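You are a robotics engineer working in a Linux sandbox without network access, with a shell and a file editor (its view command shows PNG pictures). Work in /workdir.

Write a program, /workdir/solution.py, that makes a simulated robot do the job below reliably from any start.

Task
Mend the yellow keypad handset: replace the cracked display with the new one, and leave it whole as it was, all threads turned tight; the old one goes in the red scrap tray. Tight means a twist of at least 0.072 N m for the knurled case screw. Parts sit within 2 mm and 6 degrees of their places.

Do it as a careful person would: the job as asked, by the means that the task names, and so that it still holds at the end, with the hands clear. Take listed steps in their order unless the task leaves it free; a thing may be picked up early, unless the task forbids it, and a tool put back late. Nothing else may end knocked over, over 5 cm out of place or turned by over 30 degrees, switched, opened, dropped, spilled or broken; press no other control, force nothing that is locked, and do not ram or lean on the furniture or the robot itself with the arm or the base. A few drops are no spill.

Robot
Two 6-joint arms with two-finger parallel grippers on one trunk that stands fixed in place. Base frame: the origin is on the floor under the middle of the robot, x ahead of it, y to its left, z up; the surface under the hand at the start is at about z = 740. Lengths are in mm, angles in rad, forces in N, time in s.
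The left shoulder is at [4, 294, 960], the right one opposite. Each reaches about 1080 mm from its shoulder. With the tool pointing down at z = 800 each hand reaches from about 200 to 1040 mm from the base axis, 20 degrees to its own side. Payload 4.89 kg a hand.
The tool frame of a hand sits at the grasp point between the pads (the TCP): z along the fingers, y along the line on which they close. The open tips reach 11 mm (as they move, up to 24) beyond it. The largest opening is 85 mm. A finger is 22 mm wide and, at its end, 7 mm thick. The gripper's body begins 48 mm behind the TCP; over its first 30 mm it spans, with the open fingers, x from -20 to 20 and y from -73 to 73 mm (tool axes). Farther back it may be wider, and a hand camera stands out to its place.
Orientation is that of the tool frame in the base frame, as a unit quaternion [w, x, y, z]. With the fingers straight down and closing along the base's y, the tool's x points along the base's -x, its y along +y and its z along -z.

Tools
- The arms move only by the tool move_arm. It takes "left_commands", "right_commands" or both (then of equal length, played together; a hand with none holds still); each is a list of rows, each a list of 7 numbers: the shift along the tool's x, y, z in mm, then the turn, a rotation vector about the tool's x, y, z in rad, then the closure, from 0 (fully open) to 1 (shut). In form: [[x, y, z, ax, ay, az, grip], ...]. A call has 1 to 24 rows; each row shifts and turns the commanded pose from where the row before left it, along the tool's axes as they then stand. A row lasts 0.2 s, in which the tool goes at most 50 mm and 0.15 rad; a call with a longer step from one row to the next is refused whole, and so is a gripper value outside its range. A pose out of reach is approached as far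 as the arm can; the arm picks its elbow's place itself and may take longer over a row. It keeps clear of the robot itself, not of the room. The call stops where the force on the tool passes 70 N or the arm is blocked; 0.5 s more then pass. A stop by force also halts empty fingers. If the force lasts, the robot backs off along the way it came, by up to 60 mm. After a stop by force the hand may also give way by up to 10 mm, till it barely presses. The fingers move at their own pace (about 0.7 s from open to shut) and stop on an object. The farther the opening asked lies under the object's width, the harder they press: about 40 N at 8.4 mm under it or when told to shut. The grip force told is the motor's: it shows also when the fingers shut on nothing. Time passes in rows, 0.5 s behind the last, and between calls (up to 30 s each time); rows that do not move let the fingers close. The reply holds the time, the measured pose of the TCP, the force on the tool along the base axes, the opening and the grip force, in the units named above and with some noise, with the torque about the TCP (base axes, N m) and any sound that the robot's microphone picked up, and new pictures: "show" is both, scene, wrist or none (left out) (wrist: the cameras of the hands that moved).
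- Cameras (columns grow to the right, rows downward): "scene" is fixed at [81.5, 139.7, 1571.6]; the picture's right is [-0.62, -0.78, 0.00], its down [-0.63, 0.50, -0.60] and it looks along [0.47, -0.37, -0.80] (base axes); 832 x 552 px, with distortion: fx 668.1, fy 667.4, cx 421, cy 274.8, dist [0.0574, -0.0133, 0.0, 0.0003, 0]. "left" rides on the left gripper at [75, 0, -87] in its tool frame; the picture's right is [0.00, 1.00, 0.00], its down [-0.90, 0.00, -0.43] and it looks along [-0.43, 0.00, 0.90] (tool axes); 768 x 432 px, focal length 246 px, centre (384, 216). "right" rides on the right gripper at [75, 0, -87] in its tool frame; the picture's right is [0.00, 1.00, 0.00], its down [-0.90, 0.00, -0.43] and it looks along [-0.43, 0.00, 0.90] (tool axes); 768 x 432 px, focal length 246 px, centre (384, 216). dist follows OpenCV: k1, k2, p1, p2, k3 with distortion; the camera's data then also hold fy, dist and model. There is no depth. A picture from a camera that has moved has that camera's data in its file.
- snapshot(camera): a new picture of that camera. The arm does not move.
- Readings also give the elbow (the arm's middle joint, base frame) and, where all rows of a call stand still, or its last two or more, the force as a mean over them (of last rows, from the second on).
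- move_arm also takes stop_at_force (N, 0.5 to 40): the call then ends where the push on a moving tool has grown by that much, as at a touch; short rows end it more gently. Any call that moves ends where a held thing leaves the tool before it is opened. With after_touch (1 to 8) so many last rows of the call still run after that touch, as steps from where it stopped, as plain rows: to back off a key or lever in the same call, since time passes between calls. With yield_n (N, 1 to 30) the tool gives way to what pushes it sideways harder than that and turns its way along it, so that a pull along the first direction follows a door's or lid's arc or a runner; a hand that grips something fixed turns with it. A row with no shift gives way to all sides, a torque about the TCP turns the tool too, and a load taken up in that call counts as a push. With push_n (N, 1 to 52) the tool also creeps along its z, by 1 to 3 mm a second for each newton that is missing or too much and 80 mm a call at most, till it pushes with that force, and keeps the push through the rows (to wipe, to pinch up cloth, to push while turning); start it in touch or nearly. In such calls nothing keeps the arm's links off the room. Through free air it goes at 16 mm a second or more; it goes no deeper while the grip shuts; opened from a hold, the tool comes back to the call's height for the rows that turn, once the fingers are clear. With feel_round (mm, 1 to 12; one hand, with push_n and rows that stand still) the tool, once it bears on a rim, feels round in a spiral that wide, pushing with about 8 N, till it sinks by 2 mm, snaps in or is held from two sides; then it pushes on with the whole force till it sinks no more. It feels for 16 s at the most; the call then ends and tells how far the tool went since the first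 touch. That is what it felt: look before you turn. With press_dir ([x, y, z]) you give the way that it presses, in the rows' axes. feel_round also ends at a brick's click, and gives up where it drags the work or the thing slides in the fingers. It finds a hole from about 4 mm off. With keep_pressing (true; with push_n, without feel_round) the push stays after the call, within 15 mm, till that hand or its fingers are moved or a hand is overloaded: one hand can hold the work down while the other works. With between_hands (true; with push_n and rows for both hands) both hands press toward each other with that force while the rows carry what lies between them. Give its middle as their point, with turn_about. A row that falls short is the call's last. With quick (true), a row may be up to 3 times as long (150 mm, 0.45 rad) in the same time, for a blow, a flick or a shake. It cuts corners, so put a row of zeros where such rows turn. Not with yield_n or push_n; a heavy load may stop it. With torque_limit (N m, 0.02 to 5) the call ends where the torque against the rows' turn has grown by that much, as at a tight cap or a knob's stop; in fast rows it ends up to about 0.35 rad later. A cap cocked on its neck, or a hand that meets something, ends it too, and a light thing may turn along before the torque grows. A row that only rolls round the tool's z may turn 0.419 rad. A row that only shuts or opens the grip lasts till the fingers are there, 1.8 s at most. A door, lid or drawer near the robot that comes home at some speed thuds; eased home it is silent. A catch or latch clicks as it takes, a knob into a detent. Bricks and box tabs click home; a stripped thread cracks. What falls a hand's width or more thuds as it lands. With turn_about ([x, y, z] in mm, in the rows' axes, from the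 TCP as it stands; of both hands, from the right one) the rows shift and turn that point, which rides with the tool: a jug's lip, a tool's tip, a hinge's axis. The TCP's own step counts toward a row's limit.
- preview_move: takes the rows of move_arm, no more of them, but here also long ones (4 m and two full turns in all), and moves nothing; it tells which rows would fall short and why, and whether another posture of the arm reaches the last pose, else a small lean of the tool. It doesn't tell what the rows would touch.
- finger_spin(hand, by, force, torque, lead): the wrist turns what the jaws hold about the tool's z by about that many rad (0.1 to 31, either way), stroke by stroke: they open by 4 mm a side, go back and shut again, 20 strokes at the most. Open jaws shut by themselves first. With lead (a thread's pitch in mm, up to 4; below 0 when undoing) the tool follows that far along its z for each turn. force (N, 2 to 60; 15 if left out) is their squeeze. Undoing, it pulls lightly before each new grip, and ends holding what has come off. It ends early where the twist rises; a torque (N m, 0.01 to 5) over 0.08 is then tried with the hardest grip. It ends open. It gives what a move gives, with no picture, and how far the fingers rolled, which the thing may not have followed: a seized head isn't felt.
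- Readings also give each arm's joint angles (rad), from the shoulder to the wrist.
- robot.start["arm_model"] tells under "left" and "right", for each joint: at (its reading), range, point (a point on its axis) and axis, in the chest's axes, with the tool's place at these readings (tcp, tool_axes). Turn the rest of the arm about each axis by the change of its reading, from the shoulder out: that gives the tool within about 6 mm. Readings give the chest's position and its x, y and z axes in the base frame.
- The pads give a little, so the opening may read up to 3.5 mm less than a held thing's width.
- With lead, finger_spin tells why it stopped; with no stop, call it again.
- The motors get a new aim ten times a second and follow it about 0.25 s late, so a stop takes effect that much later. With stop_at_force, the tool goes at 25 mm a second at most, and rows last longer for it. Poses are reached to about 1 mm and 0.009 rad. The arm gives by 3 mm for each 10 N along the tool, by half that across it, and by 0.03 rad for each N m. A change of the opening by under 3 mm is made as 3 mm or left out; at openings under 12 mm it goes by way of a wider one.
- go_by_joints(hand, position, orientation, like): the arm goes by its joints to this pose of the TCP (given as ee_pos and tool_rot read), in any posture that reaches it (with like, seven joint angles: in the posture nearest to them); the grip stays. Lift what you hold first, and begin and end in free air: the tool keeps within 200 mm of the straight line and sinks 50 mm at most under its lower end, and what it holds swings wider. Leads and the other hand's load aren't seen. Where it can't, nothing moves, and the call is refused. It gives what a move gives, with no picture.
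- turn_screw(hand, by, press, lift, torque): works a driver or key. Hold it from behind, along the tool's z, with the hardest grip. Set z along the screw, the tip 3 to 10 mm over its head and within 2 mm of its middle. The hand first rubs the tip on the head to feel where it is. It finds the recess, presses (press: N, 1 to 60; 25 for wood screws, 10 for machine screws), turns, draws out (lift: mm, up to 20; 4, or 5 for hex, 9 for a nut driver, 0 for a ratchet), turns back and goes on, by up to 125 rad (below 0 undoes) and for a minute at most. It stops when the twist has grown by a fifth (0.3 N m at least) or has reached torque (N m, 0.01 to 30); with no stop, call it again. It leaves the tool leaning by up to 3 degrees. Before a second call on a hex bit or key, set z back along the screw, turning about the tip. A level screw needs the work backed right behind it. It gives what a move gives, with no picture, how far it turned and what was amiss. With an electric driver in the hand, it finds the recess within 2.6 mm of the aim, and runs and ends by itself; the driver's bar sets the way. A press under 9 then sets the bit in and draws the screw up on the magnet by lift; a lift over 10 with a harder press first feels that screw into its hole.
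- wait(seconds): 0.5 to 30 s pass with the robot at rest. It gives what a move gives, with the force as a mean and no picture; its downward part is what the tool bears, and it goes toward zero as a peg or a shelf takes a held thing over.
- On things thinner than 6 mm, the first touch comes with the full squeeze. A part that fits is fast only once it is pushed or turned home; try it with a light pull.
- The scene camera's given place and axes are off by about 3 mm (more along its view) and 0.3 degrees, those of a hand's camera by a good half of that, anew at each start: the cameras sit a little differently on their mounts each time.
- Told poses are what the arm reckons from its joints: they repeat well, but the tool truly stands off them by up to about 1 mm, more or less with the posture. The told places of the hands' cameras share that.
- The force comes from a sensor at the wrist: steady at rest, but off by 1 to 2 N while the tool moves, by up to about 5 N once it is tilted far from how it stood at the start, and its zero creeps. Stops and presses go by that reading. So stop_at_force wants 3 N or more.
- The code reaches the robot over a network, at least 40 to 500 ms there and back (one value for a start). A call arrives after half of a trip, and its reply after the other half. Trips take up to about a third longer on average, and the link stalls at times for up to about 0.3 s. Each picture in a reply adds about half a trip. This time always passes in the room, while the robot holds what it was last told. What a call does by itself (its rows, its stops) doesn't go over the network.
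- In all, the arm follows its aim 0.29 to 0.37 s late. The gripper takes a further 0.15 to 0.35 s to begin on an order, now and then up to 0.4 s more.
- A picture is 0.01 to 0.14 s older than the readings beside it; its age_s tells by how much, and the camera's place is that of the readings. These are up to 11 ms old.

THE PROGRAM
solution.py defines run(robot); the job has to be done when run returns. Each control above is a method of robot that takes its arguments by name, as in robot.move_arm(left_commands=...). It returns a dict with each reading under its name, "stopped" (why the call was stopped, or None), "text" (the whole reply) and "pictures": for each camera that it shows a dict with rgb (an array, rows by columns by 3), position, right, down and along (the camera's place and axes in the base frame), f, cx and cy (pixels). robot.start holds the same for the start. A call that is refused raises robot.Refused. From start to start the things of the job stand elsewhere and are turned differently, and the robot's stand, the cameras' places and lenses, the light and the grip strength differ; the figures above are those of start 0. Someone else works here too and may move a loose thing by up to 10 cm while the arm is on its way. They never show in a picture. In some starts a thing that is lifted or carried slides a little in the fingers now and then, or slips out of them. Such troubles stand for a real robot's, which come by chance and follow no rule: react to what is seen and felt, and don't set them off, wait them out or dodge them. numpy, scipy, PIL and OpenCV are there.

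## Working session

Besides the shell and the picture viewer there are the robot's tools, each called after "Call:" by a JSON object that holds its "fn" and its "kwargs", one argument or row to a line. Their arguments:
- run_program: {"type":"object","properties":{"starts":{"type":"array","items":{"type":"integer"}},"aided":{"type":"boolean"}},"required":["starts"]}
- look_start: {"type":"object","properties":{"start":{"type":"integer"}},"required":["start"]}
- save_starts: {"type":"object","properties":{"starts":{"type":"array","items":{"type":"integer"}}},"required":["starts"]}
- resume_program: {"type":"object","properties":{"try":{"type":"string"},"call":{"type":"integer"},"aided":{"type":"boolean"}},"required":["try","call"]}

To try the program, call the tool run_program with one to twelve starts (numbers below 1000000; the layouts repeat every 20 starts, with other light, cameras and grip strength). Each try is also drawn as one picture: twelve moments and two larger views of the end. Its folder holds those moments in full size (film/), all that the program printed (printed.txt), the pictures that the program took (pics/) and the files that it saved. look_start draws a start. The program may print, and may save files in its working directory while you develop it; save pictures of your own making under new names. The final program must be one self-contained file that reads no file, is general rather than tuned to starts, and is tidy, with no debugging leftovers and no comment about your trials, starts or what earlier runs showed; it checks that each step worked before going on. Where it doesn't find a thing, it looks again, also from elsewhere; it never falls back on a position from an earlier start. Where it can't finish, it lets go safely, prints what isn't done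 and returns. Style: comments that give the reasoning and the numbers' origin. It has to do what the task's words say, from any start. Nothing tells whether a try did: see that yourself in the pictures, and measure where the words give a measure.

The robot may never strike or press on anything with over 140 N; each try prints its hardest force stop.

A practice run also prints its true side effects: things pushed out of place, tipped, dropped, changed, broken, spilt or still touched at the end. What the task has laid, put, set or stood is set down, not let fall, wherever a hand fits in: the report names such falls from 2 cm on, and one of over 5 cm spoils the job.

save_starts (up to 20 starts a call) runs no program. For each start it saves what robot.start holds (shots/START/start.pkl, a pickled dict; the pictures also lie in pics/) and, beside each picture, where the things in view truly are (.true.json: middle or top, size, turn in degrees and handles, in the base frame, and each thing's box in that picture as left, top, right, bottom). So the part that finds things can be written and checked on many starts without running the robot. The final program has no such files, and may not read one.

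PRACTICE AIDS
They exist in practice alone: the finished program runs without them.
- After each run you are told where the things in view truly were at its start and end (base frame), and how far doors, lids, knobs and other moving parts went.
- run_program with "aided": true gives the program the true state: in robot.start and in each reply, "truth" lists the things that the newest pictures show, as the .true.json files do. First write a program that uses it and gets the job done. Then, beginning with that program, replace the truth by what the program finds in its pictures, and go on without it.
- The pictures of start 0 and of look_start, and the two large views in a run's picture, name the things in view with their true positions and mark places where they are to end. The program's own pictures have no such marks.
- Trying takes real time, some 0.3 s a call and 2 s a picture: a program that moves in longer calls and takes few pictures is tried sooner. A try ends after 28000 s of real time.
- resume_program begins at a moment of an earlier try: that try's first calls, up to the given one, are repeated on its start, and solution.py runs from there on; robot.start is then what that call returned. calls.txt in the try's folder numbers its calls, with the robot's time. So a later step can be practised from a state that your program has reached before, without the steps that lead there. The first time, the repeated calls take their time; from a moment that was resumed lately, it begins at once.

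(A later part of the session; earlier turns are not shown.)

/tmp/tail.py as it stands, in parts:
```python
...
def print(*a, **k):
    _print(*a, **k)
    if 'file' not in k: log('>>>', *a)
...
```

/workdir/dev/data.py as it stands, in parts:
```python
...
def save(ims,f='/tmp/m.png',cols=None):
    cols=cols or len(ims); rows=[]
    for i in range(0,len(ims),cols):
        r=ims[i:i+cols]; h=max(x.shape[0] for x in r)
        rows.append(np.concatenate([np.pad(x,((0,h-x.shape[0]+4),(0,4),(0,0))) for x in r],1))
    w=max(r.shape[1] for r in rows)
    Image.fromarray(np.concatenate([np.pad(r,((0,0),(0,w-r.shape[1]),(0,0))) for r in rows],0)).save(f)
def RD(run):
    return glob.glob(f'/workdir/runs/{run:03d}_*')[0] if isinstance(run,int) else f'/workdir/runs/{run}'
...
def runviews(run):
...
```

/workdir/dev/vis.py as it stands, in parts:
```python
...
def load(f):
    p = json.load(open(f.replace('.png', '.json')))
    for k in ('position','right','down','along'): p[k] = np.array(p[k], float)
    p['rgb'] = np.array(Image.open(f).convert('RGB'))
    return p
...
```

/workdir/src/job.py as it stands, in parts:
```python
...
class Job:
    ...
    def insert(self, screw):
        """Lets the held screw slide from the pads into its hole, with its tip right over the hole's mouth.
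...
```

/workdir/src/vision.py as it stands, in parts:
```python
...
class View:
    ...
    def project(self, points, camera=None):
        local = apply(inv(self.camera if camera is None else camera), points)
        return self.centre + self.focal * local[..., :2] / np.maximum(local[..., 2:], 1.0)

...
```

Call:
{"fn": "run_program", "kwargs": {
  "starts": [60,61,62,63,64,65,66,67,68,69,70,71],
  "aided": true
}}

```text
start 60: the program ran to its end; ended at 232 s after 86 calls; force stops 0; side effects: kp body is still touched; picture: runs/051_start60/film.png
truly, at the start (base frame, mm): new display middle [428.0, -62.0, 754.0], turned -87.0 degrees; display retainer middle [535.0, -210.0, 765.0], turned -90.0 degrees; keypad middle [507.0, -210.0, 771.0], turned -90.0 degrees; yellow front cover middle [535.0, -210.0, 768.0], turned -90.0 degrees; knurled case screw middle [474.0, -210.0, 774.0], turned -90.0 degrees; knurled case screw middle [596.0, -210.0, 774.0], turned -90.0 degrees; cracked display middle [555.0, -210.0, 764.0], turned -90.0 degrees; red scrap tray top [575.0, -390.0, 744.0], turned -90.0 degrees; module bracket middle [590.0, 159.0, 754.0], turned -90.0 degrees; spares board middle [524.0, 3.0, 749.0], turned -87.0 degrees; zoom camera middle [470.0, 159.0, 754.0], turned -90.0 degrees; lens ring middle [525.0, 211.0, 754.0], turned -90.0 degrees; camera bezel middle [590.0, 237.0, 754.0], turned -90.0 degrees; wide camera middle [470.0, 211.0, 754.0], turned -90.0 degrees; processor shield middle [415.0, 159.0, 754.0], turned -90.0 degrees; module parts board middle [510.0, 237.0, 748.0], turned -90.0 degrees
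truly, at the end (base frame, mm): 
LOST lower screw
LOST upper screw
ended the fingers missed the cracked display

start 61: the program ran to its end; ended at 318 s after 132 calls; force stops 0; side effects: kp body was pushed out of place; picture: runs/051_start61/film.png
truly, at the start (base frame, mm): new display middle [600.0, -132.0, 754.0], turned -94.0 degrees; display retainer middle [735.0, -260.0, 765.0], turned -90.0 degrees; keypad middle [707.0, -260.0, 771.0], turned -90.0 degrees; yellow front cover middle [735.0, -260.0, 768.0], turned -90.0 degrees; knurled case screw middle [674.0, -260.0, 774.0], turned -90.0 degrees; knurled case screw middle [796.0, -260.0, 774.0], turned -90.0 degrees; cracked display middle [755.0, -260.0, 764.0], turned -90.0 degrees; red scrap tray top [775.0, -440.0, 744.0], turned -90.0 degrees; processor shield middle [615.0, 109.0, 754.0], turned -90.0 degrees; zoom camera middle [670.0, 109.0, 754.0], turned -90.0 degrees; spares board middle [704.0, -79.0, 749.0], turned -94.0 degrees; vibration motor middle [615.0, 161.0, 755.0], turned -90.0 degrees; wide camera middle [670.0, 161.0, 754.0], turned -90.0 degrees; charging port module middle [615.0, 213.0, 755.0], turned -90.0 degrees; screw block middle [635.0, -410.0, 746.0], turned -90.0 degrees; lens ring middle [725.0, 161.0, 754.0], turned -90.0 degrees
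truly, at the end (base frame, mm): new display middle [600.0, -132.0, 754.0], turned -94.0 degrees; display retainer middle [763.0, -33.0, 772.0], turned -94.0 degrees; keypad middle [735.0, -31.0, 778.0], turned -94.0 degrees; earpiece capsule middle [810.0, -36.0, 776.0], turned -94.0 degrees; yellow front cover middle [762.0, -33.0, 775.0], turned -94.0 degrees; knurled case screw middle [702.0, -29.0, 785.0], turned 67.0 degrees; knurled case screw middle [823.0, -37.0, 785.0], turned 61.0 degrees; cracked display middle [783.0, -35.0, 771.0], turned -94.0 degrees; red scrap tray top [775.0, -440.0, 744.0], turned -90.0 degrees; handset body middle [763.0, -33.0, 769.0], turned -94.0 degrees; spares board middle [704.0, -79.0, 749.0], turned -94.0 degrees; module bracket middle [790.0, 109.0, 754.0], turned -90.0 degrees; zoom camera middle [670.0, 109.0, 754.0], turned -90.0 degrees; lens ring middle [725.0, 161.0, 754.0], turned -90.0 degrees; processor shield middle [615.0, 109.0, 754.0], turned -90.0 degrees; wide camera middle [670.0, 161.0, 754.0], turned -90.0 degrees
FALLEN lower screw 35 {'name': 'knurled case screw', 'centre': [674.0, -260.0, 778.0], 'size': [14.0, 14.0, 13.0], 'yaw': 71.0, 'tilt': 0, 'foot_top_z': [771.0, 784.0]} H [ 734.68 -259.98    0.  ]
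FALLEN upper screw 63 {'name': 'knurled case screw', 'centre': [796.0, -260.0, 778.0], 'size': [14.0, 14.0, 13.0], 'yaw': 65.0, 'tilt': 0, 'foot_top_z': [771.0, 784.0]} H [ 735.13 -259.78    0.  ]
ended the cover is seen at another place each time

start 62: the program ran to its end; ended at 209 s after 89 calls; force stops 0; side effects: none; picture: runs/051_start62/film.png
truly, at the start (base frame, mm): new display middle [560.0, -123.0, 754.0], turned -88.0 degrees; display retainer middle [685.0, -260.0, 765.0], turned -90.0 degrees; keypad middle [657.0, -260.0, 771.0], turned -90.0 degrees; yellow front cover middle [685.0, -260.0, 768.0], turned -90.0 degrees; knurled case screw middle [624.0, -260.0, 774.0], turned -90.0 degrees; knurled case screw middle [746.0, -260.0, 774.0], turned -90.0 degrees; cracked display middle [705.0, -260.0, 764.0], turned -90.0 degrees; red scrap tray top [725.0, -440.0, 744.0], turned -90.0 degrees; screw block middle [585.0, -410.0, 746.0], turned -90.0 degrees; processor shield middle [565.0, 109.0, 754.0], turned -90.0 degrees; zoom camera middle [620.0, 109.0, 754.0], turned -90.0 degrees; vibration motor middle [565.0, 161.0, 755.0], turned -90.0 degrees; handset body middle [685.0, -260.0, 762.0], turned -90.0 degrees; spares board middle [658.0, -59.0, 749.0], turned -88.0 degrees; wide camera middle [620.0, 161.0, 754.0], turned -90.0 degrees; charging port module middle [565.0, 213.0, 755.0], turned -90.0 degrees
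truly, at the end (base frame, mm): new display middle [560.0, -123.0, 754.0], turned -88.0 degrees; display retainer middle [685.0, -260.0, 765.0], turned -90.0 degrees; keypad middle [657.0, -260.0, 771.0], turned -90.0 degrees; earpiece capsule middle [732.0, -260.0, 769.0], turned -90.0 degrees; yellow front cover middle [686.0, -221.0, 762.0], turned -89.0 degrees; knurled case screw middle [555.0, -261.0, 747.0], turned -175.0 degrees; knurled case screw middle [715.0, -305.0, 755.0], turned 113.0 degrees; cracked display middle [705.0, -260.0, 764.0], turned -90.0 degrees; red scrap tray top [725.0, -440.0, 744.0], turned -90.0 degrees; handset body middle [685.0, -260.0, 762.0], turned -90.0 degrees; spares board middle [658.0, -59.0, 749.0], turned -88.0 degrees; screw block middle [585.0, -410.0, 746.0], turned -90.0 degrees; red scrap tray middle [725.0, -440.0, 751.0], turned -90.0 degrees; repair leaflet middle [939.0, -292.0, 873.0], turned -87.0 degrees; speaker module middle [565.0, 265.0, 755.0], turned -90.0 degrees; charging port module middle [565.0, 213.0, 755.0], turned -90.0 degrees
FALLEN lower screw 35 {'name': 'knurled case screw', 'centre': [599.0, -350.0, 747.0], 'size': [14.0, 14.0, 13.0], 'yaw': 10.0, 'tilt': 180, 'foot_top_z': [740.0, 753.0]} H [ 685.28 -260.35    0.  ]
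FALLEN upper screw 63 {'name': 'knurled case screw', 'centre': [555.0, -261.0, 747.0], 'size': [14.0, 14.0, 13.0], 'yaw': -175.0, 'tilt': 90, 'foot_top_z': [737.0, 756.0]} H [ 685.17 -260.44    0.  ]
FALLEN cover 81 {'name': 'yellow front cover', 'centre': [686.0, -221.0, 762.0], 'size': [58.0, 136.0, 11.0], 'yaw': -89.0, 'tilt': 37, 'foot_top_z': [740.0, 784.0]} H [ 685.17 -260.44    0.  ]

start 63: the program ran to its end; ended at 296 s after 115 calls; force stops 0; side effects: kp body was pushed out of place; picture: runs/051_start63/film.png
truly, at the start (base frame, mm): new display middle [506.0, -93.0, 754.0], turned -80.0 degrees; display retainer middle [635.0, -210.0, 765.0], turned -90.0 degrees; keypad middle [607.0, -210.0, 771.0], turned -90.0 degrees; yellow front cover middle [635.0, -210.0, 768.0], turned -90.0 degrees; knurled case screw middle [574.0, -210.0, 774.0], turned -90.0 degrees; knurled case screw middle [696.0, -210.0, 774.0], turned -90.0 degrees; cracked display middle [655.0, -210.0, 764.0], turned -90.0 degrees; red scrap tray top [675.0, -390.0, 744.0], turned -90.0 degrees; screw block middle [535.0, -360.0, 746.0], turned -90.0 degrees; red scrap tray middle [675.0, -390.0, 751.0], turned -90.0 degrees; handset body middle [635.0, -210.0, 762.0], turned -90.0 degrees; spares board middle [593.0, -16.0, 749.0], turned -80.0 degrees; zoom camera middle [570.0, 159.0, 754.0], turned -90.0 degrees; processor shield middle [515.0, 159.0, 754.0], turned -90.0 degrees; module bracket middle [690.0, 159.0, 754.0], turned -90.0 degrees; wide camera middle [570.0, 211.0, 754.0], turned -90.0 degrees
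truly, at the end (base frame, mm): new display middle [486.0, -39.0, 754.0], turned -85.0 degrees; display retainer middle [630.0, -126.0, 760.0], turned -18.0 degrees; keypad middle [621.0, -152.0, 768.0], turned -18.0 degrees; yellow front cover middle [617.0, -118.0, 771.0], turned -32.0 degrees; knurled case screw middle [565.0, -310.0, 747.0], turned 88.0 degrees; knurled case screw middle [649.0, -68.0, 767.0], turned 107.0 degrees; cracked display middle [637.0, -107.0, 757.0], turned -18.0 degrees; red scrap tray top [675.0, -390.0, 744.0], turned -90.0 degrees; handset body middle [631.0, -127.0, 756.0], turned -18.0 degrees; spares board middle [577.0, 40.0, 749.0], turned -86.0 degrees; repair leaflet middle [888.0, -171.0, 873.0], turned -93.0 degrees; speaker module middle [512.0, 320.0, 755.0], turned -87.0 degrees; charging port module middle [514.0, 268.0, 755.0], turned -86.0 degrees; vibration motor middle [517.0, 217.0, 755.0], turned -86.0 degrees; radio shield middle [567.0, 323.0, 754.0], turned -86.0 degrees; sim holder middle [569.0, 271.0, 754.0], turned -87.0 degrees
FALLEN lower screw 35 {'name': 'knurled case screw', 'centre': [565.0, -310.0, 747.0], 'size': [14.0, 14.0, 13.0], 'yaw': 88.0, 'tilt': 180, 'foot_top_z': [740.0, 753.0]} H [ 634.83 -209.52    0.  ]
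FALLEN upper screw 63 {'name': 'knurled case screw', 'centre': [696.0, -210.0, 778.0], 'size': [14.0, 14.0, 13.0], 'yaw': 40.0, 'tilt': 0, 'foot_top_z': [771.0, 784.0]} H [ 634.76 -210.25   -0.  ]
cover: stopped in row 9 (right hand): the held thing left the tool; the commanded pose is now the measured one
ended the cover is seen at another place each time

start 64: the program ran to its end; ended at 312 s after 136 calls; force stops 0; side effects: kp body was pushed out of place; picture: runs/051_start64/film.png
truly, at the start (base frame, mm): new display middle [496.0, -48.0, 754.0], turned -97.0 degrees; display retainer middle [635.0, -210.0, 765.0], turned -90.0 degrees; keypad middle [607.0, -210.0, 771.0], turned -90.0 degrees; yellow front cover middle [635.0, -210.0, 768.0], turned -90.0 degrees; knurled case screw middle [574.0, -210.0, 774.0], turned -90.0 degrees; knurled case screw middle [696.0, -210.0, 774.0], turned -90.0 degrees; cracked display middle [655.0, -210.0, 764.0], turned -90.0 degrees; red scrap tray top [675.0, -390.0, 744.0], turned -90.0 degrees; screw block middle [535.0, -360.0, 746.0], turned -90.0 degrees; spares board middle [603.0, -1.0, 749.0], turned -97.0 degrees; zoom camera middle [570.0, 159.0, 754.0], turned -90.0 degrees; processor shield middle [515.0, 159.0, 754.0], turned -90.0 degrees; module bracket middle [690.0, 159.0, 754.0], turned -90.0 degrees; wide camera middle [570.0, 211.0, 754.0], turned -90.0 degrees; vibration motor middle [515.0, 211.0, 755.0], turned -90.0 degrees; lens ring middle [625.0, 211.0, 754.0], turned -90.0 degrees
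truly, at the end (base frame, mm): new display middle [496.0, -48.0, 754.0], turned -97.0 degrees; display retainer middle [664.0, 41.0, 772.0], turned -97.0 degrees; keypad middle [636.0, 45.0, 778.0], turned -97.0 degrees; yellow front cover middle [663.0, 41.0, 775.0], turned -97.0 degrees; knurled case screw middle [604.0, 49.0, 785.0], turned -9.0 degrees; knurled case screw middle [724.0, 33.0, 785.0], turned 57.0 degrees; cracked display middle [684.0, 39.0, 771.0], turned -97.0 degrees; red scrap tray top [675.0, -390.0, 744.0], turned -90.0 degrees; handset body middle [664.0, 41.0, 769.0], turned -97.0 degrees; spares board middle [603.0, -1.0, 749.0], turned -97.0 degrees; module bracket middle [690.0, 159.0, 754.0], turned -90.0 degrees; zoom camera middle [570.0, 159.0, 754.0], turned -90.0 degrees; lens ring middle [625.0, 211.0, 754.0], turned -90.0 degrees; processor shield middle [515.0, 159.0, 754.0], turned -90.0 degrees; wide camera middle [570.0, 211.0, 754.0], turned -90.0 degrees; camera bezel middle [690.0, 237.0, 754.0], turned -90.0 degrees
FALLEN lower screw 35 {'name': 'knurled case screw', 'centre': [574.0, -210.0, 778.0], 'size': [14.0, 14.0, 13.0], 'yaw': -2.0, 'tilt': 0, 'foot_top_z': [771.0, 784.0]} H [ 635.11 -209.5     0.  ]
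FALLEN upper screw 63 {'name': 'knurled case screw', 'centre': [696.0, -210.0, 778.0], 'size': [14.0, 14.0, 13.0], 'yaw': 64.0, 'tilt': 0, 'foot_top_z': [771.0, 784.0]} H [ 635.28 -209.74    0.  ]
ended the cover is seen at another place each time

start 65: the program ran to its end; ended at 296 s after 138 calls; force stops 0; side effects: kp body was pushed out of place; picture: runs/051_start65/film.png
truly, at the start (base frame, mm): new display middle [484.0, -98.0, 754.0], turned -90.0 degrees; display retainer middle [635.0, -210.0, 765.0], turned -90.0 degrees; keypad middle [607.0, -210.0, 771.0], turned -90.0 degrees; yellow front cover middle [635.0, -210.0, 768.0], turned -90.0 degrees; knurled case screw middle [574.0, -210.0, 774.0], turned -90.0 degrees; knurled case screw middle [696.0, -210.0, 774.0], turned -90.0 degrees; cracked display middle [655.0, -210.0, 764.0], turned -90.0 degrees; red scrap tray top [675.0, -390.0, 744.0], turned -90.0 degrees; zoom camera middle [570.0, 159.0, 754.0], turned -90.0 degrees; processor shield middle [515.0, 159.0, 754.0], turned -90.0 degrees; wide camera middle [570.0, 211.0, 754.0], turned -90.0 degrees; vibration motor middle [515.0, 211.0, 755.0], turned -90.0 degrees; spares board middle [584.0, -38.0, 749.0], turned -90.0 degrees; lens ring middle [625.0, 211.0, 754.0], turned -90.0 degrees; module bracket middle [690.0, 159.0, 754.0], turned -90.0 degrees; sim holder middle [570.0, 263.0, 754.0], turned -90.0 degrees
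truly, at the end (base frame, mm): new display middle [484.0, -98.0, 754.0], turned -90.0 degrees; display retainer middle [621.0, -152.0, 770.0], turned -118.0 degrees; keypad middle [598.0, -119.0, 777.0], turned -95.0 degrees; earpiece capsule middle [657.0, -179.0, 776.0], turned -131.0 degrees; yellow front cover middle [639.0, 12.0, 755.0], turned -90.0 degrees; knurled case screw middle [579.0, 13.0, 762.0], turned 6.0 degrees; knurled case screw middle [630.0, -291.0, 745.0], turned -33.0 degrees; cracked display middle [635.0, -167.0, 766.0], turned -134.0 degrees; red scrap tray top [675.0, -390.0, 744.0], turned -90.0 degrees; handset body middle [620.0, -153.0, 764.0], turned -134.0 degrees; repair leaflet middle [877.0, -307.0, 873.0], turned -90.0 degrees; red scrap tray middle [675.0, -390.0, 751.0], turned -90.0 degrees; spares board middle [584.0, -38.0, 749.0], turned -90.0 degrees; screw block middle [535.0, -360.0, 746.0], turned -90.0 degrees; speaker module middle [515.0, 315.0, 755.0], turned -90.0 degrees; charging port module middle [515.0, 263.0, 755.0], turned -90.0 degrees
FALLEN lower screw 37 {'name': 'knurled case screw', 'centre': [574.0, -210.0, 778.0], 'size': [14.0, 14.0, 13.0], 'yaw': 45.0, 'tilt': 0, 'foot_top_z': [771.0, 784.0]} H [ 635.21 -210.54   -0.  ]
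FALLEN upper screw 65 {'name': 'knurled case screw', 'centre': [630.0, -291.0, 745.0], 'size': [14.0, 14.0, 13.0], 'yaw': -33.0, 'tilt': 48, 'foot_top_z': [735.0, 756.0]} H [ 635.   -210.76    0.  ]
FALLEN retainer 116 {'name': 'display retainer', 'centre': [621.0, -152.0, 770.0], 'size': [50.0, 106.0, 6.0], 'yaw': -118.0, 'tilt': 2, 'foot_top_z': [765.0, 775.0]} H [ 635.   -210.76    0.  ]
ended the cracked display is not to be found

start 66: the program ran to its end; ended at 268 s after 121 calls; force stops 0; side effects: none; picture: runs/051_start66/film.png
truly, at the start (base frame, mm): new display middle [491.0, -154.0, 754.0], turned -95.0 degrees; display retainer middle [635.0, -310.0, 765.0], turned -90.0 degrees; keypad middle [607.0, -310.0, 771.0], turned -90.0 degrees; yellow front cover middle [635.0, -310.0, 768.0], turned -90.0 degrees; knurled case screw middle [574.0, -310.0, 774.0], turned -90.0 degrees; knurled case screw middle [696.0, -310.0, 774.0], turned -90.0 degrees; cracked display middle [655.0, -310.0, 764.0], turned -90.0 degrees; red scrap tray top [675.0, -490.0, 744.0], turned -90.0 degrees; processor shield middle [515.0, 59.0, 754.0], turned -90.0 degrees; screw block middle [535.0, -460.0, 746.0], turned -90.0 degrees; zoom camera middle [570.0, 59.0, 754.0], turned -90.0 degrees; vibration motor middle [515.0, 111.0, 755.0], turned -90.0 degrees; spares board middle [596.0, -102.0, 749.0], turned -95.0 degrees; wide camera middle [570.0, 111.0, 754.0], turned -90.0 degrees; charging port module middle [515.0, 163.0, 755.0], turned -90.0 degrees; lens ring middle [625.0, 111.0, 754.0], turned -90.0 degrees
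truly, at the end (base frame, mm): new display middle [491.0, -154.0, 754.0], turned -95.0 degrees; display retainer middle [644.0, -257.0, 752.0], turned -90.0 degrees; keypad middle [616.0, -246.0, 755.0], turned -91.0 degrees; earpiece capsule middle [691.0, -255.0, 756.0], turned -90.0 degrees; yellow front cover middle [654.0, -56.0, 755.0], turned -95.0 degrees; knurled case screw middle [539.0, -445.0, 759.0], turned -27.0 degrees; knurled case screw middle [636.0, -364.0, 747.0], turned -27.0 degrees; cracked display middle [673.0, -392.0, 742.0], turned -92.0 degrees; red scrap tray top [675.0, -490.0, 744.0], turned -90.0 degrees; handset body middle [635.0, -310.0, 762.0], turned -90.0 degrees; red scrap tray middle [675.0, -490.0, 751.0], turned -90.0 degrees; screw block middle [535.0, -460.0, 746.0], turned -90.0 degrees; repair leaflet middle [865.0, -270.0, 873.0], turned -91.0 degrees; spares board middle [596.0, -102.0, 749.0], turned -95.0 degrees; speaker module middle [515.0, 215.0, 755.0], turned -90.0 degrees; radio shield middle [570.0, 215.0, 754.0], turned -90.0 degrees
FALLEN lower screw 35 {'name': 'knurled case screw', 'centre': [539.0, -445.0, 759.0], 'size': [14.0, 14.0, 13.0], 'yaw': -27.0, 'tilt': 0, 'foot_top_z': [752.0, 765.0]} H [ 635.25 -310.26    0.  ]
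FALLEN upper screw 63 {'name': 'knurled case screw', 'centre': [636.0, -364.0, 747.0], 'size': [14.0, 14.0, 13.0], 'yaw': -27.0, 'tilt': 11, 'foot_top_z': [739.0, 755.0]} H [ 634.87 -310.66    0.  ]
FALLEN retainer 95 {'name': 'display retainer', 'centre': [644.0, -258.0, 754.0], 'size': [50.0, 106.0, 6.0], 'yaw': -90.0, 'tilt': 26, 'foot_top_z': [740.0, 768.0]} H [ 634.87 -310.66    0.  ]
FALLEN cracked display 113 {'name': 'cracked display', 'centre': [673.0, -392.0, 742.0], 'size': [44.0, 46.0, 4.0], 'yaw': -92.0, 'tilt': 0, 'foot_top_z': [740.0, 744.0]} H [ 634.87 -310.66    0.  ]

start 67: the program ran to its end; ended at 212 s after 89 calls; force stops 0; side effects: kp body was pushed out of place; picture: runs/051_start67/film.png
truly, at the start (base frame, mm): new display middle [613.0, -116.0, 754.0], turned -85.0 degrees; display retainer middle [735.0, -260.0, 765.0], turned -90.0 degrees; keypad middle [707.0, -260.0, 771.0], turned -90.0 degrees; yellow front cover middle [735.0, -260.0, 768.0], turned -90.0 degrees; knurled case screw middle [674.0, -260.0, 774.0], turned -90.0 degrees; knurled case screw middle [796.0, -260.0, 774.0], turned -90.0 degrees; cracked display middle [755.0, -260.0, 764.0], turned -90.0 degrees; red scrap tray top [775.0, -440.0, 744.0], turned -90.0 degrees; processor shield middle [615.0, 109.0, 754.0], turned -90.0 degrees; vibration motor middle [615.0, 161.0, 755.0], turned -90.0 degrees; zoom camera middle [670.0, 109.0, 754.0], turned -90.0 degrees; wide camera middle [670.0, 161.0, 754.0], turned -90.0 degrees; charging port module middle [615.0, 213.0, 755.0], turned -90.0 degrees; sim holder middle [670.0, 213.0, 754.0], turned -90.0 degrees; lens ring middle [725.0, 161.0, 754.0], turned -90.0 degrees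; speaker module middle [615.0, 265.0, 755.0], turned -90.0 degrees
truly, at the end (base frame, mm): new display middle [613.0, -116.0, 754.0], turned -85.0 degrees; display retainer middle [748.0, -108.0, 769.0], turned -88.0 degrees; keypad middle [720.0, -109.0, 775.0], turned -88.0 degrees; earpiece capsule middle [795.0, -106.0, 773.0], turned -88.0 degrees; yellow front cover middle [748.0, -108.0, 772.0], turned -88.0 degrees; knurled case screw middle [687.0, -111.0, 782.0], turned 17.0 degrees; knurled case screw middle [809.0, -106.0, 782.0], turned -16.0 degrees; cracked display middle [768.0, -108.0, 768.0], turned -88.0 degrees; red scrap tray top [775.0, -440.0, 744.0], turned -90.0 degrees; handset body middle [748.0, -109.0, 766.0], turned -88.0 degrees; spares board middle [708.0, -47.0, 749.0], turned -85.0 degrees; module bracket middle [790.0, 109.0, 754.0], turned -90.0 degrees; zoom camera middle [670.0, 109.0, 754.0], turned -90.0 degrees; processor shield middle [615.0, 109.0, 754.0], turned -90.0 degrees; lens ring middle [725.0, 161.0, 754.0], turned -90.0 degrees; repair leaflet middle [982.0, -279.0, 873.0], turned -92.0 degrees
FALLEN lower screw 35 {'name': 'knurled case screw', 'centre': [674.0, -260.0, 778.0], 'size': [14.0, 14.0, 13.0], 'yaw': 15.0, 'tilt': 0, 'foot_top_z': [771.0, 784.0]} H [ 734.29 -260.86   -0.  ]
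FALLEN upper screw 63 {'name': 'knurled case screw', 'centre': [796.0, -260.0, 778.0], 'size': [14.0, 14.0, 13.0], 'yaw': -18.0, 'tilt': 0, 'foot_top_z': [771.0, 784.0]} H [ 734.13 -260.5     0.  ]
FALLEN cover 81 {'name': 'yellow front cover', 'centre': [748.0, -108.0, 772.0], 'size': [58.0, 136.0, 11.0], 'yaw': -88.0, 'tilt': 0, 'foot_top_z': [766.0, 777.0]} H [ 734.13 -260.5     0.  ]

start 68: the program ran to its end; ended at 221 s after 90 calls; force stops 0; side effects: kp body was pushed out of place; picture: runs/051_start68/film.png
truly, at the start (base frame, mm): new display middle [537.0, -51.0, 754.0], turned -90.0 degrees; display retainer middle [685.0, -210.0, 765.0], turned -90.0 degrees; keypad middle [657.0, -210.0, 771.0], turned -90.0 degrees; yellow front cover middle [685.0, -210.0, 768.0], turned -90.0 degrees; knurled case screw middle [624.0, -210.0, 774.0], turned -90.0 degrees; knurled case screw middle [746.0, -210.0, 774.0], turned -90.0 degrees; cracked display middle [705.0, -210.0, 764.0], turned -90.0 degrees; red scrap tray top [725.0, -390.0, 744.0], turned -90.0 degrees; spares board middle [636.0, 9.0, 749.0], turned -90.0 degrees; processor shield middle [565.0, 159.0, 754.0], turned -90.0 degrees; zoom camera middle [620.0, 159.0, 754.0], turned -90.0 degrees; vibration motor middle [565.0, 211.0, 755.0], turned -90.0 degrees; wide camera middle [620.0, 211.0, 754.0], turned -90.0 degrees; screw block middle [585.0, -360.0, 746.0], turned -90.0 degrees; lens ring middle [675.0, 211.0, 754.0], turned -90.0 degrees; module bracket middle [740.0, 159.0, 754.0], turned -90.0 degrees
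truly, at the end (base frame, mm): new display middle [537.0, -51.0, 754.0], turned -90.0 degrees; display retainer middle [690.0, -90.0, 758.0], turned -91.0 degrees; keypad middle [662.0, -90.0, 764.0], turned -91.0 degrees; earpiece capsule middle [737.0, -90.0, 762.0], turned -90.0 degrees; yellow front cover middle [689.0, -90.0, 761.0], turned -91.0 degrees; knurled case screw middle [629.0, -89.0, 771.0], turned 102.0 degrees; knurled case screw middle [751.0, -91.0, 771.0], turned -30.0 degrees; cracked display middle [710.0, -90.0, 757.0], turned -91.0 degrees; red scrap tray top [725.0, -390.0, 744.0], turned -90.0 degrees; handset body middle [690.0, -90.0, 755.0], turned -91.0 degrees; spares board middle [636.0, 9.0, 749.0], turned -90.0 degrees; module bracket middle [740.0, 159.0, 754.0], turned -90.0 degrees; repair leaflet middle [915.0, -230.0, 873.0], turned -86.0 degrees; zoom camera middle [620.0, 159.0, 754.0], turned -90.0 degrees; processor shield middle [565.0, 159.0, 754.0], turned -90.0 degrees; screw block middle [585.0, -360.0, 746.0], turned -90.0 degrees
FALLEN lower screw 35 {'name': 'knurled case screw', 'centre': [624.0, -210.0, 778.0], 'size': [14.0, 14.0, 13.0], 'yaw': 103.0, 'tilt': 0, 'foot_top_z': [771.0, 784.0]} H [ 685.14 -210.01   -0.  ]
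FALLEN upper screw 63 {'name': 'knurled case screw', 'centre': [746.0, -210.0, 778.0], 'size': [14.0, 14.0, 13.0], 'yaw': -29.0, 'tilt': 0, 'foot_top_z': [771.0, 784.0]} H [ 684.89 -209.83   -0.  ]
FALLEN cover 82 {'name': 'yellow front cover', 'centre': [689.0, -90.0, 761.0], 'size': [58.0, 136.0, 11.0], 'yaw': -91.0, 'tilt': 0, 'foot_top_z': [755.0, 766.0]} H [ 684.89 -209.83   -0.  ]

start 69: the program ran to its end; ended at 228 s after 89 calls; force stops 0; side effects: none; picture: runs/051_start69/film.png
truly, at the start (base frame, mm): new display middle [489.0, -104.0, 754.0], turned -94.0 degrees; display retainer middle [635.0, -210.0, 765.0], turned -90.0 degrees; keypad middle [607.0, -210.0, 771.0], turned -90.0 degrees; yellow front cover middle [635.0, -210.0, 768.0], turned -90.0 degrees; knurled case screw middle [574.0, -210.0, 774.0], turned -90.0 degrees; knurled case screw middle [696.0, -210.0, 774.0], turned -90.0 degrees; cracked display middle [655.0, -210.0, 764.0], turned -90.0 degrees; red scrap tray top [675.0, -390.0, 744.0], turned -90.0 degrees; spares board middle [593.0, -51.0, 749.0], turned -94.0 degrees; screw block middle [535.0, -360.0, 746.0], turned -90.0 degrees; zoom camera middle [570.0, 159.0, 754.0], turned -90.0 degrees; processor shield middle [515.0, 159.0, 754.0], turned -90.0 degrees; module bracket middle [690.0, 159.0, 754.0], turned -90.0 degrees; wide camera middle [570.0, 211.0, 754.0], turned -90.0 degrees; vibration motor middle [515.0, 211.0, 755.0], turned -90.0 degrees; lens ring middle [625.0, 211.0, 754.0], turned -90.0 degrees
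truly, at the end (base frame, mm): new display middle [489.0, -104.0, 754.0], turned -94.0 degrees; display retainer middle [634.0, -203.0, 769.0], turned -97.0 degrees; keypad middle [606.0, -200.0, 776.0], turned -96.0 degrees; earpiece capsule middle [680.0, -209.0, 770.0], turned -97.0 degrees; yellow front cover middle [634.0, -195.0, 775.0], turned -88.0 degrees; knurled case screw middle [574.0, -196.0, 785.0], turned 49.0 degrees; knurled case screw middle [652.0, -299.0, 747.0], turned 125.0 degrees; cracked display middle [653.0, -206.0, 767.0], turned -97.0 degrees; red scrap tray top [675.0, -390.0, 744.0], turned -90.0 degrees; handset body middle [633.0, -203.0, 766.0], turned -97.0 degrees; spares board middle [593.0, -51.0, 749.0], turned -94.0 degrees; screw block middle [535.0, -360.0, 746.0], turned -90.0 degrees; red scrap tray middle [675.0, -390.0, 751.0], turned -90.0 degrees; repair leaflet middle [876.0, -190.0, 873.0], turned -88.0 degrees; speaker module middle [515.0, 315.0, 755.0], turned -90.0 degrees; charging port module middle [515.0, 263.0, 755.0], turned -90.0 degrees
FALLEN lower screw 35 {'name': 'knurled case screw', 'centre': [574.0, -210.0, 778.0], 'size': [14.0, 14.0, 13.0], 'yaw': 56.0, 'tilt': 0, 'foot_top_z': [771.0, 784.0]} H [ 635.08 -210.04    0.  ]
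FALLEN upper screw 63 {'name': 'knurled case screw', 'centre': [652.0, -299.0, 747.0], 'size': [14.0, 14.0, 13.0], 'yaw': 125.0, 'tilt': 90, 'foot_top_z': [738.0, 756.0]} H [ 635.25 -209.79    0.  ]
FALLEN cover 81 {'name': 'yellow front cover', 'centre': [634.0, -195.0, 775.0], 'size': [58.0, 136.0, 11.0], 'yaw': -88.0, 'tilt': 5, 'foot_top_z': [764.0, 786.0]} H [ 635.25 -209.79    0.  ]

start 70: the program ran to its end; ended at 251 s after 112 calls; force stops 0; side effects: kp body is still touched; picture: runs/051_start70/film.png
truly, at the start (base frame, mm): new display middle [500.0, -164.0, 754.0], turned -87.0 degrees; display retainer middle [635.0, -260.0, 765.0], turned -90.0 degrees; keypad middle [607.0, -260.0, 771.0], turned -90.0 degrees; yellow front cover middle [635.0, -260.0, 768.0], turned -90.0 degrees; knurled case screw middle [574.0, -260.0, 774.0], turned -90.0 degrees; knurled case screw middle [696.0, -260.0, 774.0], turned -90.0 degrees; cracked display middle [655.0, -260.0, 764.0], turned -90.0 degrees; red scrap tray top [675.0, -440.0, 744.0], turned -90.0 degrees; screw block middle [535.0, -410.0, 746.0], turned -90.0 degrees; spares board middle [597.0, -99.0, 749.0], turned -87.0 degrees; zoom camera middle [570.0, 109.0, 754.0], turned -90.0 degrees; processor shield middle [515.0, 109.0, 754.0], turned -90.0 degrees; module bracket middle [690.0, 109.0, 754.0], turned -90.0 degrees; wide camera middle [570.0, 161.0, 754.0], turned -90.0 degrees; vibration motor middle [515.0, 161.0, 755.0], turned -90.0 degrees; lens ring middle [625.0, 161.0, 754.0], turned -90.0 degrees
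truly, at the end (base frame, mm): new display middle [500.0, -164.0, 754.0], turned -87.0 degrees; display retainer middle [672.0, -145.0, 755.0], turned -87.0 degrees; keypad middle [647.0, -147.0, 762.0], turned -78.0 degrees; earpiece capsule middle [719.0, -142.0, 759.0], turned -87.0 degrees; yellow front cover middle [650.0, -46.0, 755.0], turned -87.0 degrees; knurled case screw middle [589.0, -49.0, 762.0], turned 113.0 degrees; knurled case screw middle [608.0, -339.0, 747.0], turned -35.0 degrees; cracked display middle [647.0, -240.0, 767.0], turned -122.0 degrees; red scrap tray top [675.0, -440.0, 744.0], turned -90.0 degrees; handset body middle [630.0, -230.0, 766.0], turned -122.0 degrees; spares board middle [597.0, -99.0, 749.0], turned -87.0 degrees; red scrap tray middle [675.0, -440.0, 751.0], turned -90.0 degrees; screw block middle [535.0, -410.0, 746.0], turned -90.0 degrees; repair leaflet middle [881.0, -244.0, 873.0], turned -93.0 degrees; speaker module middle [515.0, 265.0, 755.0], turned -90.0 degrees; charging port module middle [515.0, 213.0, 755.0], turned -90.0 degrees
FALLEN lower screw 35 {'name': 'knurled case screw', 'centre': [574.0, -260.0, 778.0], 'size': [14.0, 14.0, 13.0], 'yaw': 125.0, 'tilt': 0, 'foot_top_z': [771.0, 784.0]} H [ 634.7  -260.01    0.  ]
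FALLEN upper screw 63 {'name': 'knurled case screw', 'centre': [608.0, -339.0, 747.0], 'size': [14.0, 14.0, 13.0], 'yaw': -35.0, 'tilt': 90, 'foot_top_z': [739.0, 755.0]} H [ 634.54 -259.79   -0.  ]
ended the fingers met something beside the cracked display

start 71: the program ran to its end; ended at 218 s after 90 calls; force stops 0; side effects: none; picture: runs/051_start71/film.png
truly, at the start (base frame, mm): new display middle [491.0, -106.0, 754.0], turned -93.0 degrees; display retainer middle [635.0, -210.0, 765.0], turned -90.0 degrees; keypad middle [607.0, -210.0, 771.0], turned -90.0 degrees; yellow front cover middle [635.0, -210.0, 768.0], turned -90.0 degrees; knurled case screw middle [574.0, -210.0, 774.0], turned -90.0 degrees; knurled case screw middle [696.0, -210.0, 774.0], turned -90.0 degrees; cracked display middle [655.0, -210.0, 764.0], turned -90.0 degrees; red scrap tray top [675.0, -390.0, 744.0], turned -90.0 degrees; screw block middle [535.0, -360.0, 746.0], turned -90.0 degrees; zoom camera middle [570.0, 159.0, 754.0], turned -90.0 degrees; processor shield middle [515.0, 159.0, 754.0], turned -90.0 degrees; wide camera middle [570.0, 211.0, 754.0], turned -90.0 degrees; vibration motor middle [515.0, 211.0, 755.0], turned -90.0 degrees; lens ring middle [625.0, 211.0, 754.0], turned -90.0 degrees; module bracket middle [690.0, 159.0, 754.0], turned -90.0 degrees; spares board middle [593.0, -50.0, 749.0], turned -93.0 degrees
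truly, at the end (base frame, mm): new display middle [491.0, -106.0, 754.0], turned -93.0 degrees; display retainer middle [634.0, -205.0, 769.0], turned -95.0 degrees; keypad middle [607.0, -203.0, 776.0], turned -95.0 degrees; earpiece capsule middle [681.0, -210.0, 771.0], turned -95.0 degrees; yellow front cover middle [634.0, -200.0, 775.0], turned -90.0 degrees; knurled case screw middle [574.0, -200.0, 785.0], turned 115.0 degrees; knurled case screw middle [566.0, -331.0, 747.0], turned -34.0 degrees; cracked display middle [654.0, -207.0, 767.0], turned -95.0 degrees; red scrap tray top [675.0, -390.0, 744.0], turned -90.0 degrees; handset body middle [634.0, -205.0, 766.0], turned -95.0 degrees; spares board middle [593.0, -50.0, 749.0], turned -93.0 degrees; screw block middle [535.0, -360.0, 746.0], turned -90.0 degrees; red scrap tray middle [675.0, -390.0, 751.0], turned -90.0 degrees; repair leaflet middle [871.0, -283.0, 873.0], turned -89.0 degrees; speaker module middle [515.0, 315.0, 755.0], turned -90.0 degrees; charging port module middle [515.0, 263.0, 755.0], turned -90.0 degrees
FALLEN lower screw 35 {'name': 'knurled case screw', 'centre': [574.0, -210.0, 778.0], 'size': [14.0, 14.0, 13.0], 'yaw': 120.0, 'tilt': 0, 'foot_top_z': [771.0, 784.0]} H [ 634.91 -210.2    -0.  ]
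FALLEN upper screw 63 {'name': 'knurled case screw', 'centre': [566.0, -331.0, 747.0], 'size': [14.0, 14.0, 13.0], 'yaw': -34.0, 'tilt': 0, 'foot_top_z': [740.0, 753.0]} H [ 634.8  -209.42   -0.  ]
FALLEN cover 82 {'name': 'yellow front cover', 'centre': [634.0, -200.0, 775.0], 'size': [58.0, 136.0, 11.0], 'yaw': -90.0, 'tilt': 4, 'foot_top_z': [765.0, 785.0]} H [ 634.8  -209.42   -0.  ]
```

```bash
cd /workdir; cat > dev/fallen.py <<'E'
import sys; sys.path.insert(0,'/workdir/dev')
from data import *
from models import *
np.set_printoptions(suppress=True,precision=2,linewidth=200)
def samples(prefix, key):
    out=[]
    for d in sorted(glob.glob(f'/workdir/runs/{prefix}_*')):
        run=d.split('/')[-1]
        for l in open(d+'/printed.txt'):
            m=re.match(r'FALLEN (.*?) (\d+) (\{.*\}) H',l)
            if m and key in m.group(1):
                t=eval(m.group(3))
                if 'screw' in key and t['centre'][2]==778: continue
                out.append((run,int(m.group(2)),m.group(1),t))
    return out
def views_of(run,n):
    V=runviews(run); ks=[k for k in sorted(V) if k>=n][:5]
    return [V[k]() for k in ks]
def state_of(run): return pickle.load(open(RD(run)+'/state_999.pkl','rb'))
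if __name__=='__main__':
    ims=[]
    for run,n,name,t in samples('051','screw'):
        print(run,n,name,t['centre'],t['tilt'])
        for v in views_of(run,n):
            u=v.project(np.array(t['centre'])).astype(int); r=28
            im=np.pad(v.raw,((r,r),(r,r),(0,0)))[u[1]:u[1]+2*r,u[0]:u[0]+2*r]
            ims.append(cv2.resize(im,None,fx=3,fy=3,interpolation=cv2.INTER_CUBIC))
    save(ims,cols=10)
E
python dev/fallen.py; grep -o 'd case screw [^;]*' runs/051_start62/debug.txt | uniq | tail -32 | tr '\n' '|'; echo; tail -5 runs/051_start60/debug.txt | cut -c1-250; grep -c truth runs/051_start60/debug.txt
```

```text
051_start62 35 lower screw [599.0, -350.0, 747.0] 180
051_start62 63 upper screw [555.0, -261.0, 747.0] 90
051_start63 35 lower screw [565.0, -310.0, 747.0] 180
051_start65 65 upper screw [630.0, -291.0, 745.0] 48
051_start66 35 lower screw [539.0, -445.0, 759.0] 0
051_start66 63 upper screw [636.0, -364.0, 747.0] 11
051_start69 63 upper screw [652.0, -299.0, 747.0] 90
051_start70 63 upper screw [608.0, -339.0, 747.0] 90
051_start71 63 upper screw [566.0, -331.0, 747.0] 0
d case screw 599,-350,740 y100 t180|d case screw 746,-260,768 y0 t0|d case screw 570,-281,740 y17 t102|d case screw 746,-260,768 y0 t0|d case screw 555,-261,737 y-85 t90|d case screw 746,-260,768 y0 t0|d case screw 555,-261,737 y-85 t90|d case screw 746,-260,768 y0 t0|d case screw 555,-261,737 y-85 t90|d case screw 746,-260,768 y0 t0|d case screw 555,-261,737 y-85 t90|d case screw 715,-305,746 y203 t90|d case screw 555,-261,737 y-85 t90|d case screw 715,-305,746 y203 t90|d case screw 555,-261,737 y-85 t90|d case screw 715,-305,746 y203 t90|d case screw 555,-261,737 y-85 t90|d case screw 715,-305,746 y203 t90|d case screw 555,-261,737 y-85 t90|d case screw 715,-305,746 y203 t90|d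 case screw 555,-261,737 y-85 t90|d case screw 715,-305,746 y203 t90|d case screw 555,-261,737 y-85 t90|d case screw 715,-305,746 y203 t90|d case screw 555,-261,737 y-85 t90|d case screw 715,-305,746 y203 t90|d case screw 555,-261,737 y-85 t90|d case screw 715,-305,746 y203 t90|d case screw 555,-261,737 y-85 t90|d case screw 715,-305,746 y203 t90|d case screw 555,-261,737 y-85 t90|d case screw 715,-305,746 y203 t90|
      fit DISPLAY_EDGES ['LEVEL'] [518.37 -182.02 762.96 | 0 -0 5] q=0.27 d=[0.04 0.01 -0.00 | 0 0 6]
#84 t=228.1 pick<_run_code n=3 [518.70 -182.00 793.60 | 0 3 3138] F=[0.0, 0.0, 0.5] Tz=0.0 w=55.2 ff=0.0 q7=-2.922 
#85 t=229.6 lower<pick n=3 [518.80 -181.90 785.70 | -3 3 3138] F=[0.3, -0.4, 0.3] Tz=-0.01 w=55.2 ff=0.1 q7=-2.922 
#86 t=231.8 pick<_run_code n=1 [519.70 -181.10 790.20 | 9 -13 -3142] F=[-0.08, 1.54, 8.64] Tz=-0.06 w=37.9 ff=18.6 q7=-2.918 
>>> ended the fingers missed the cracked display
6
```

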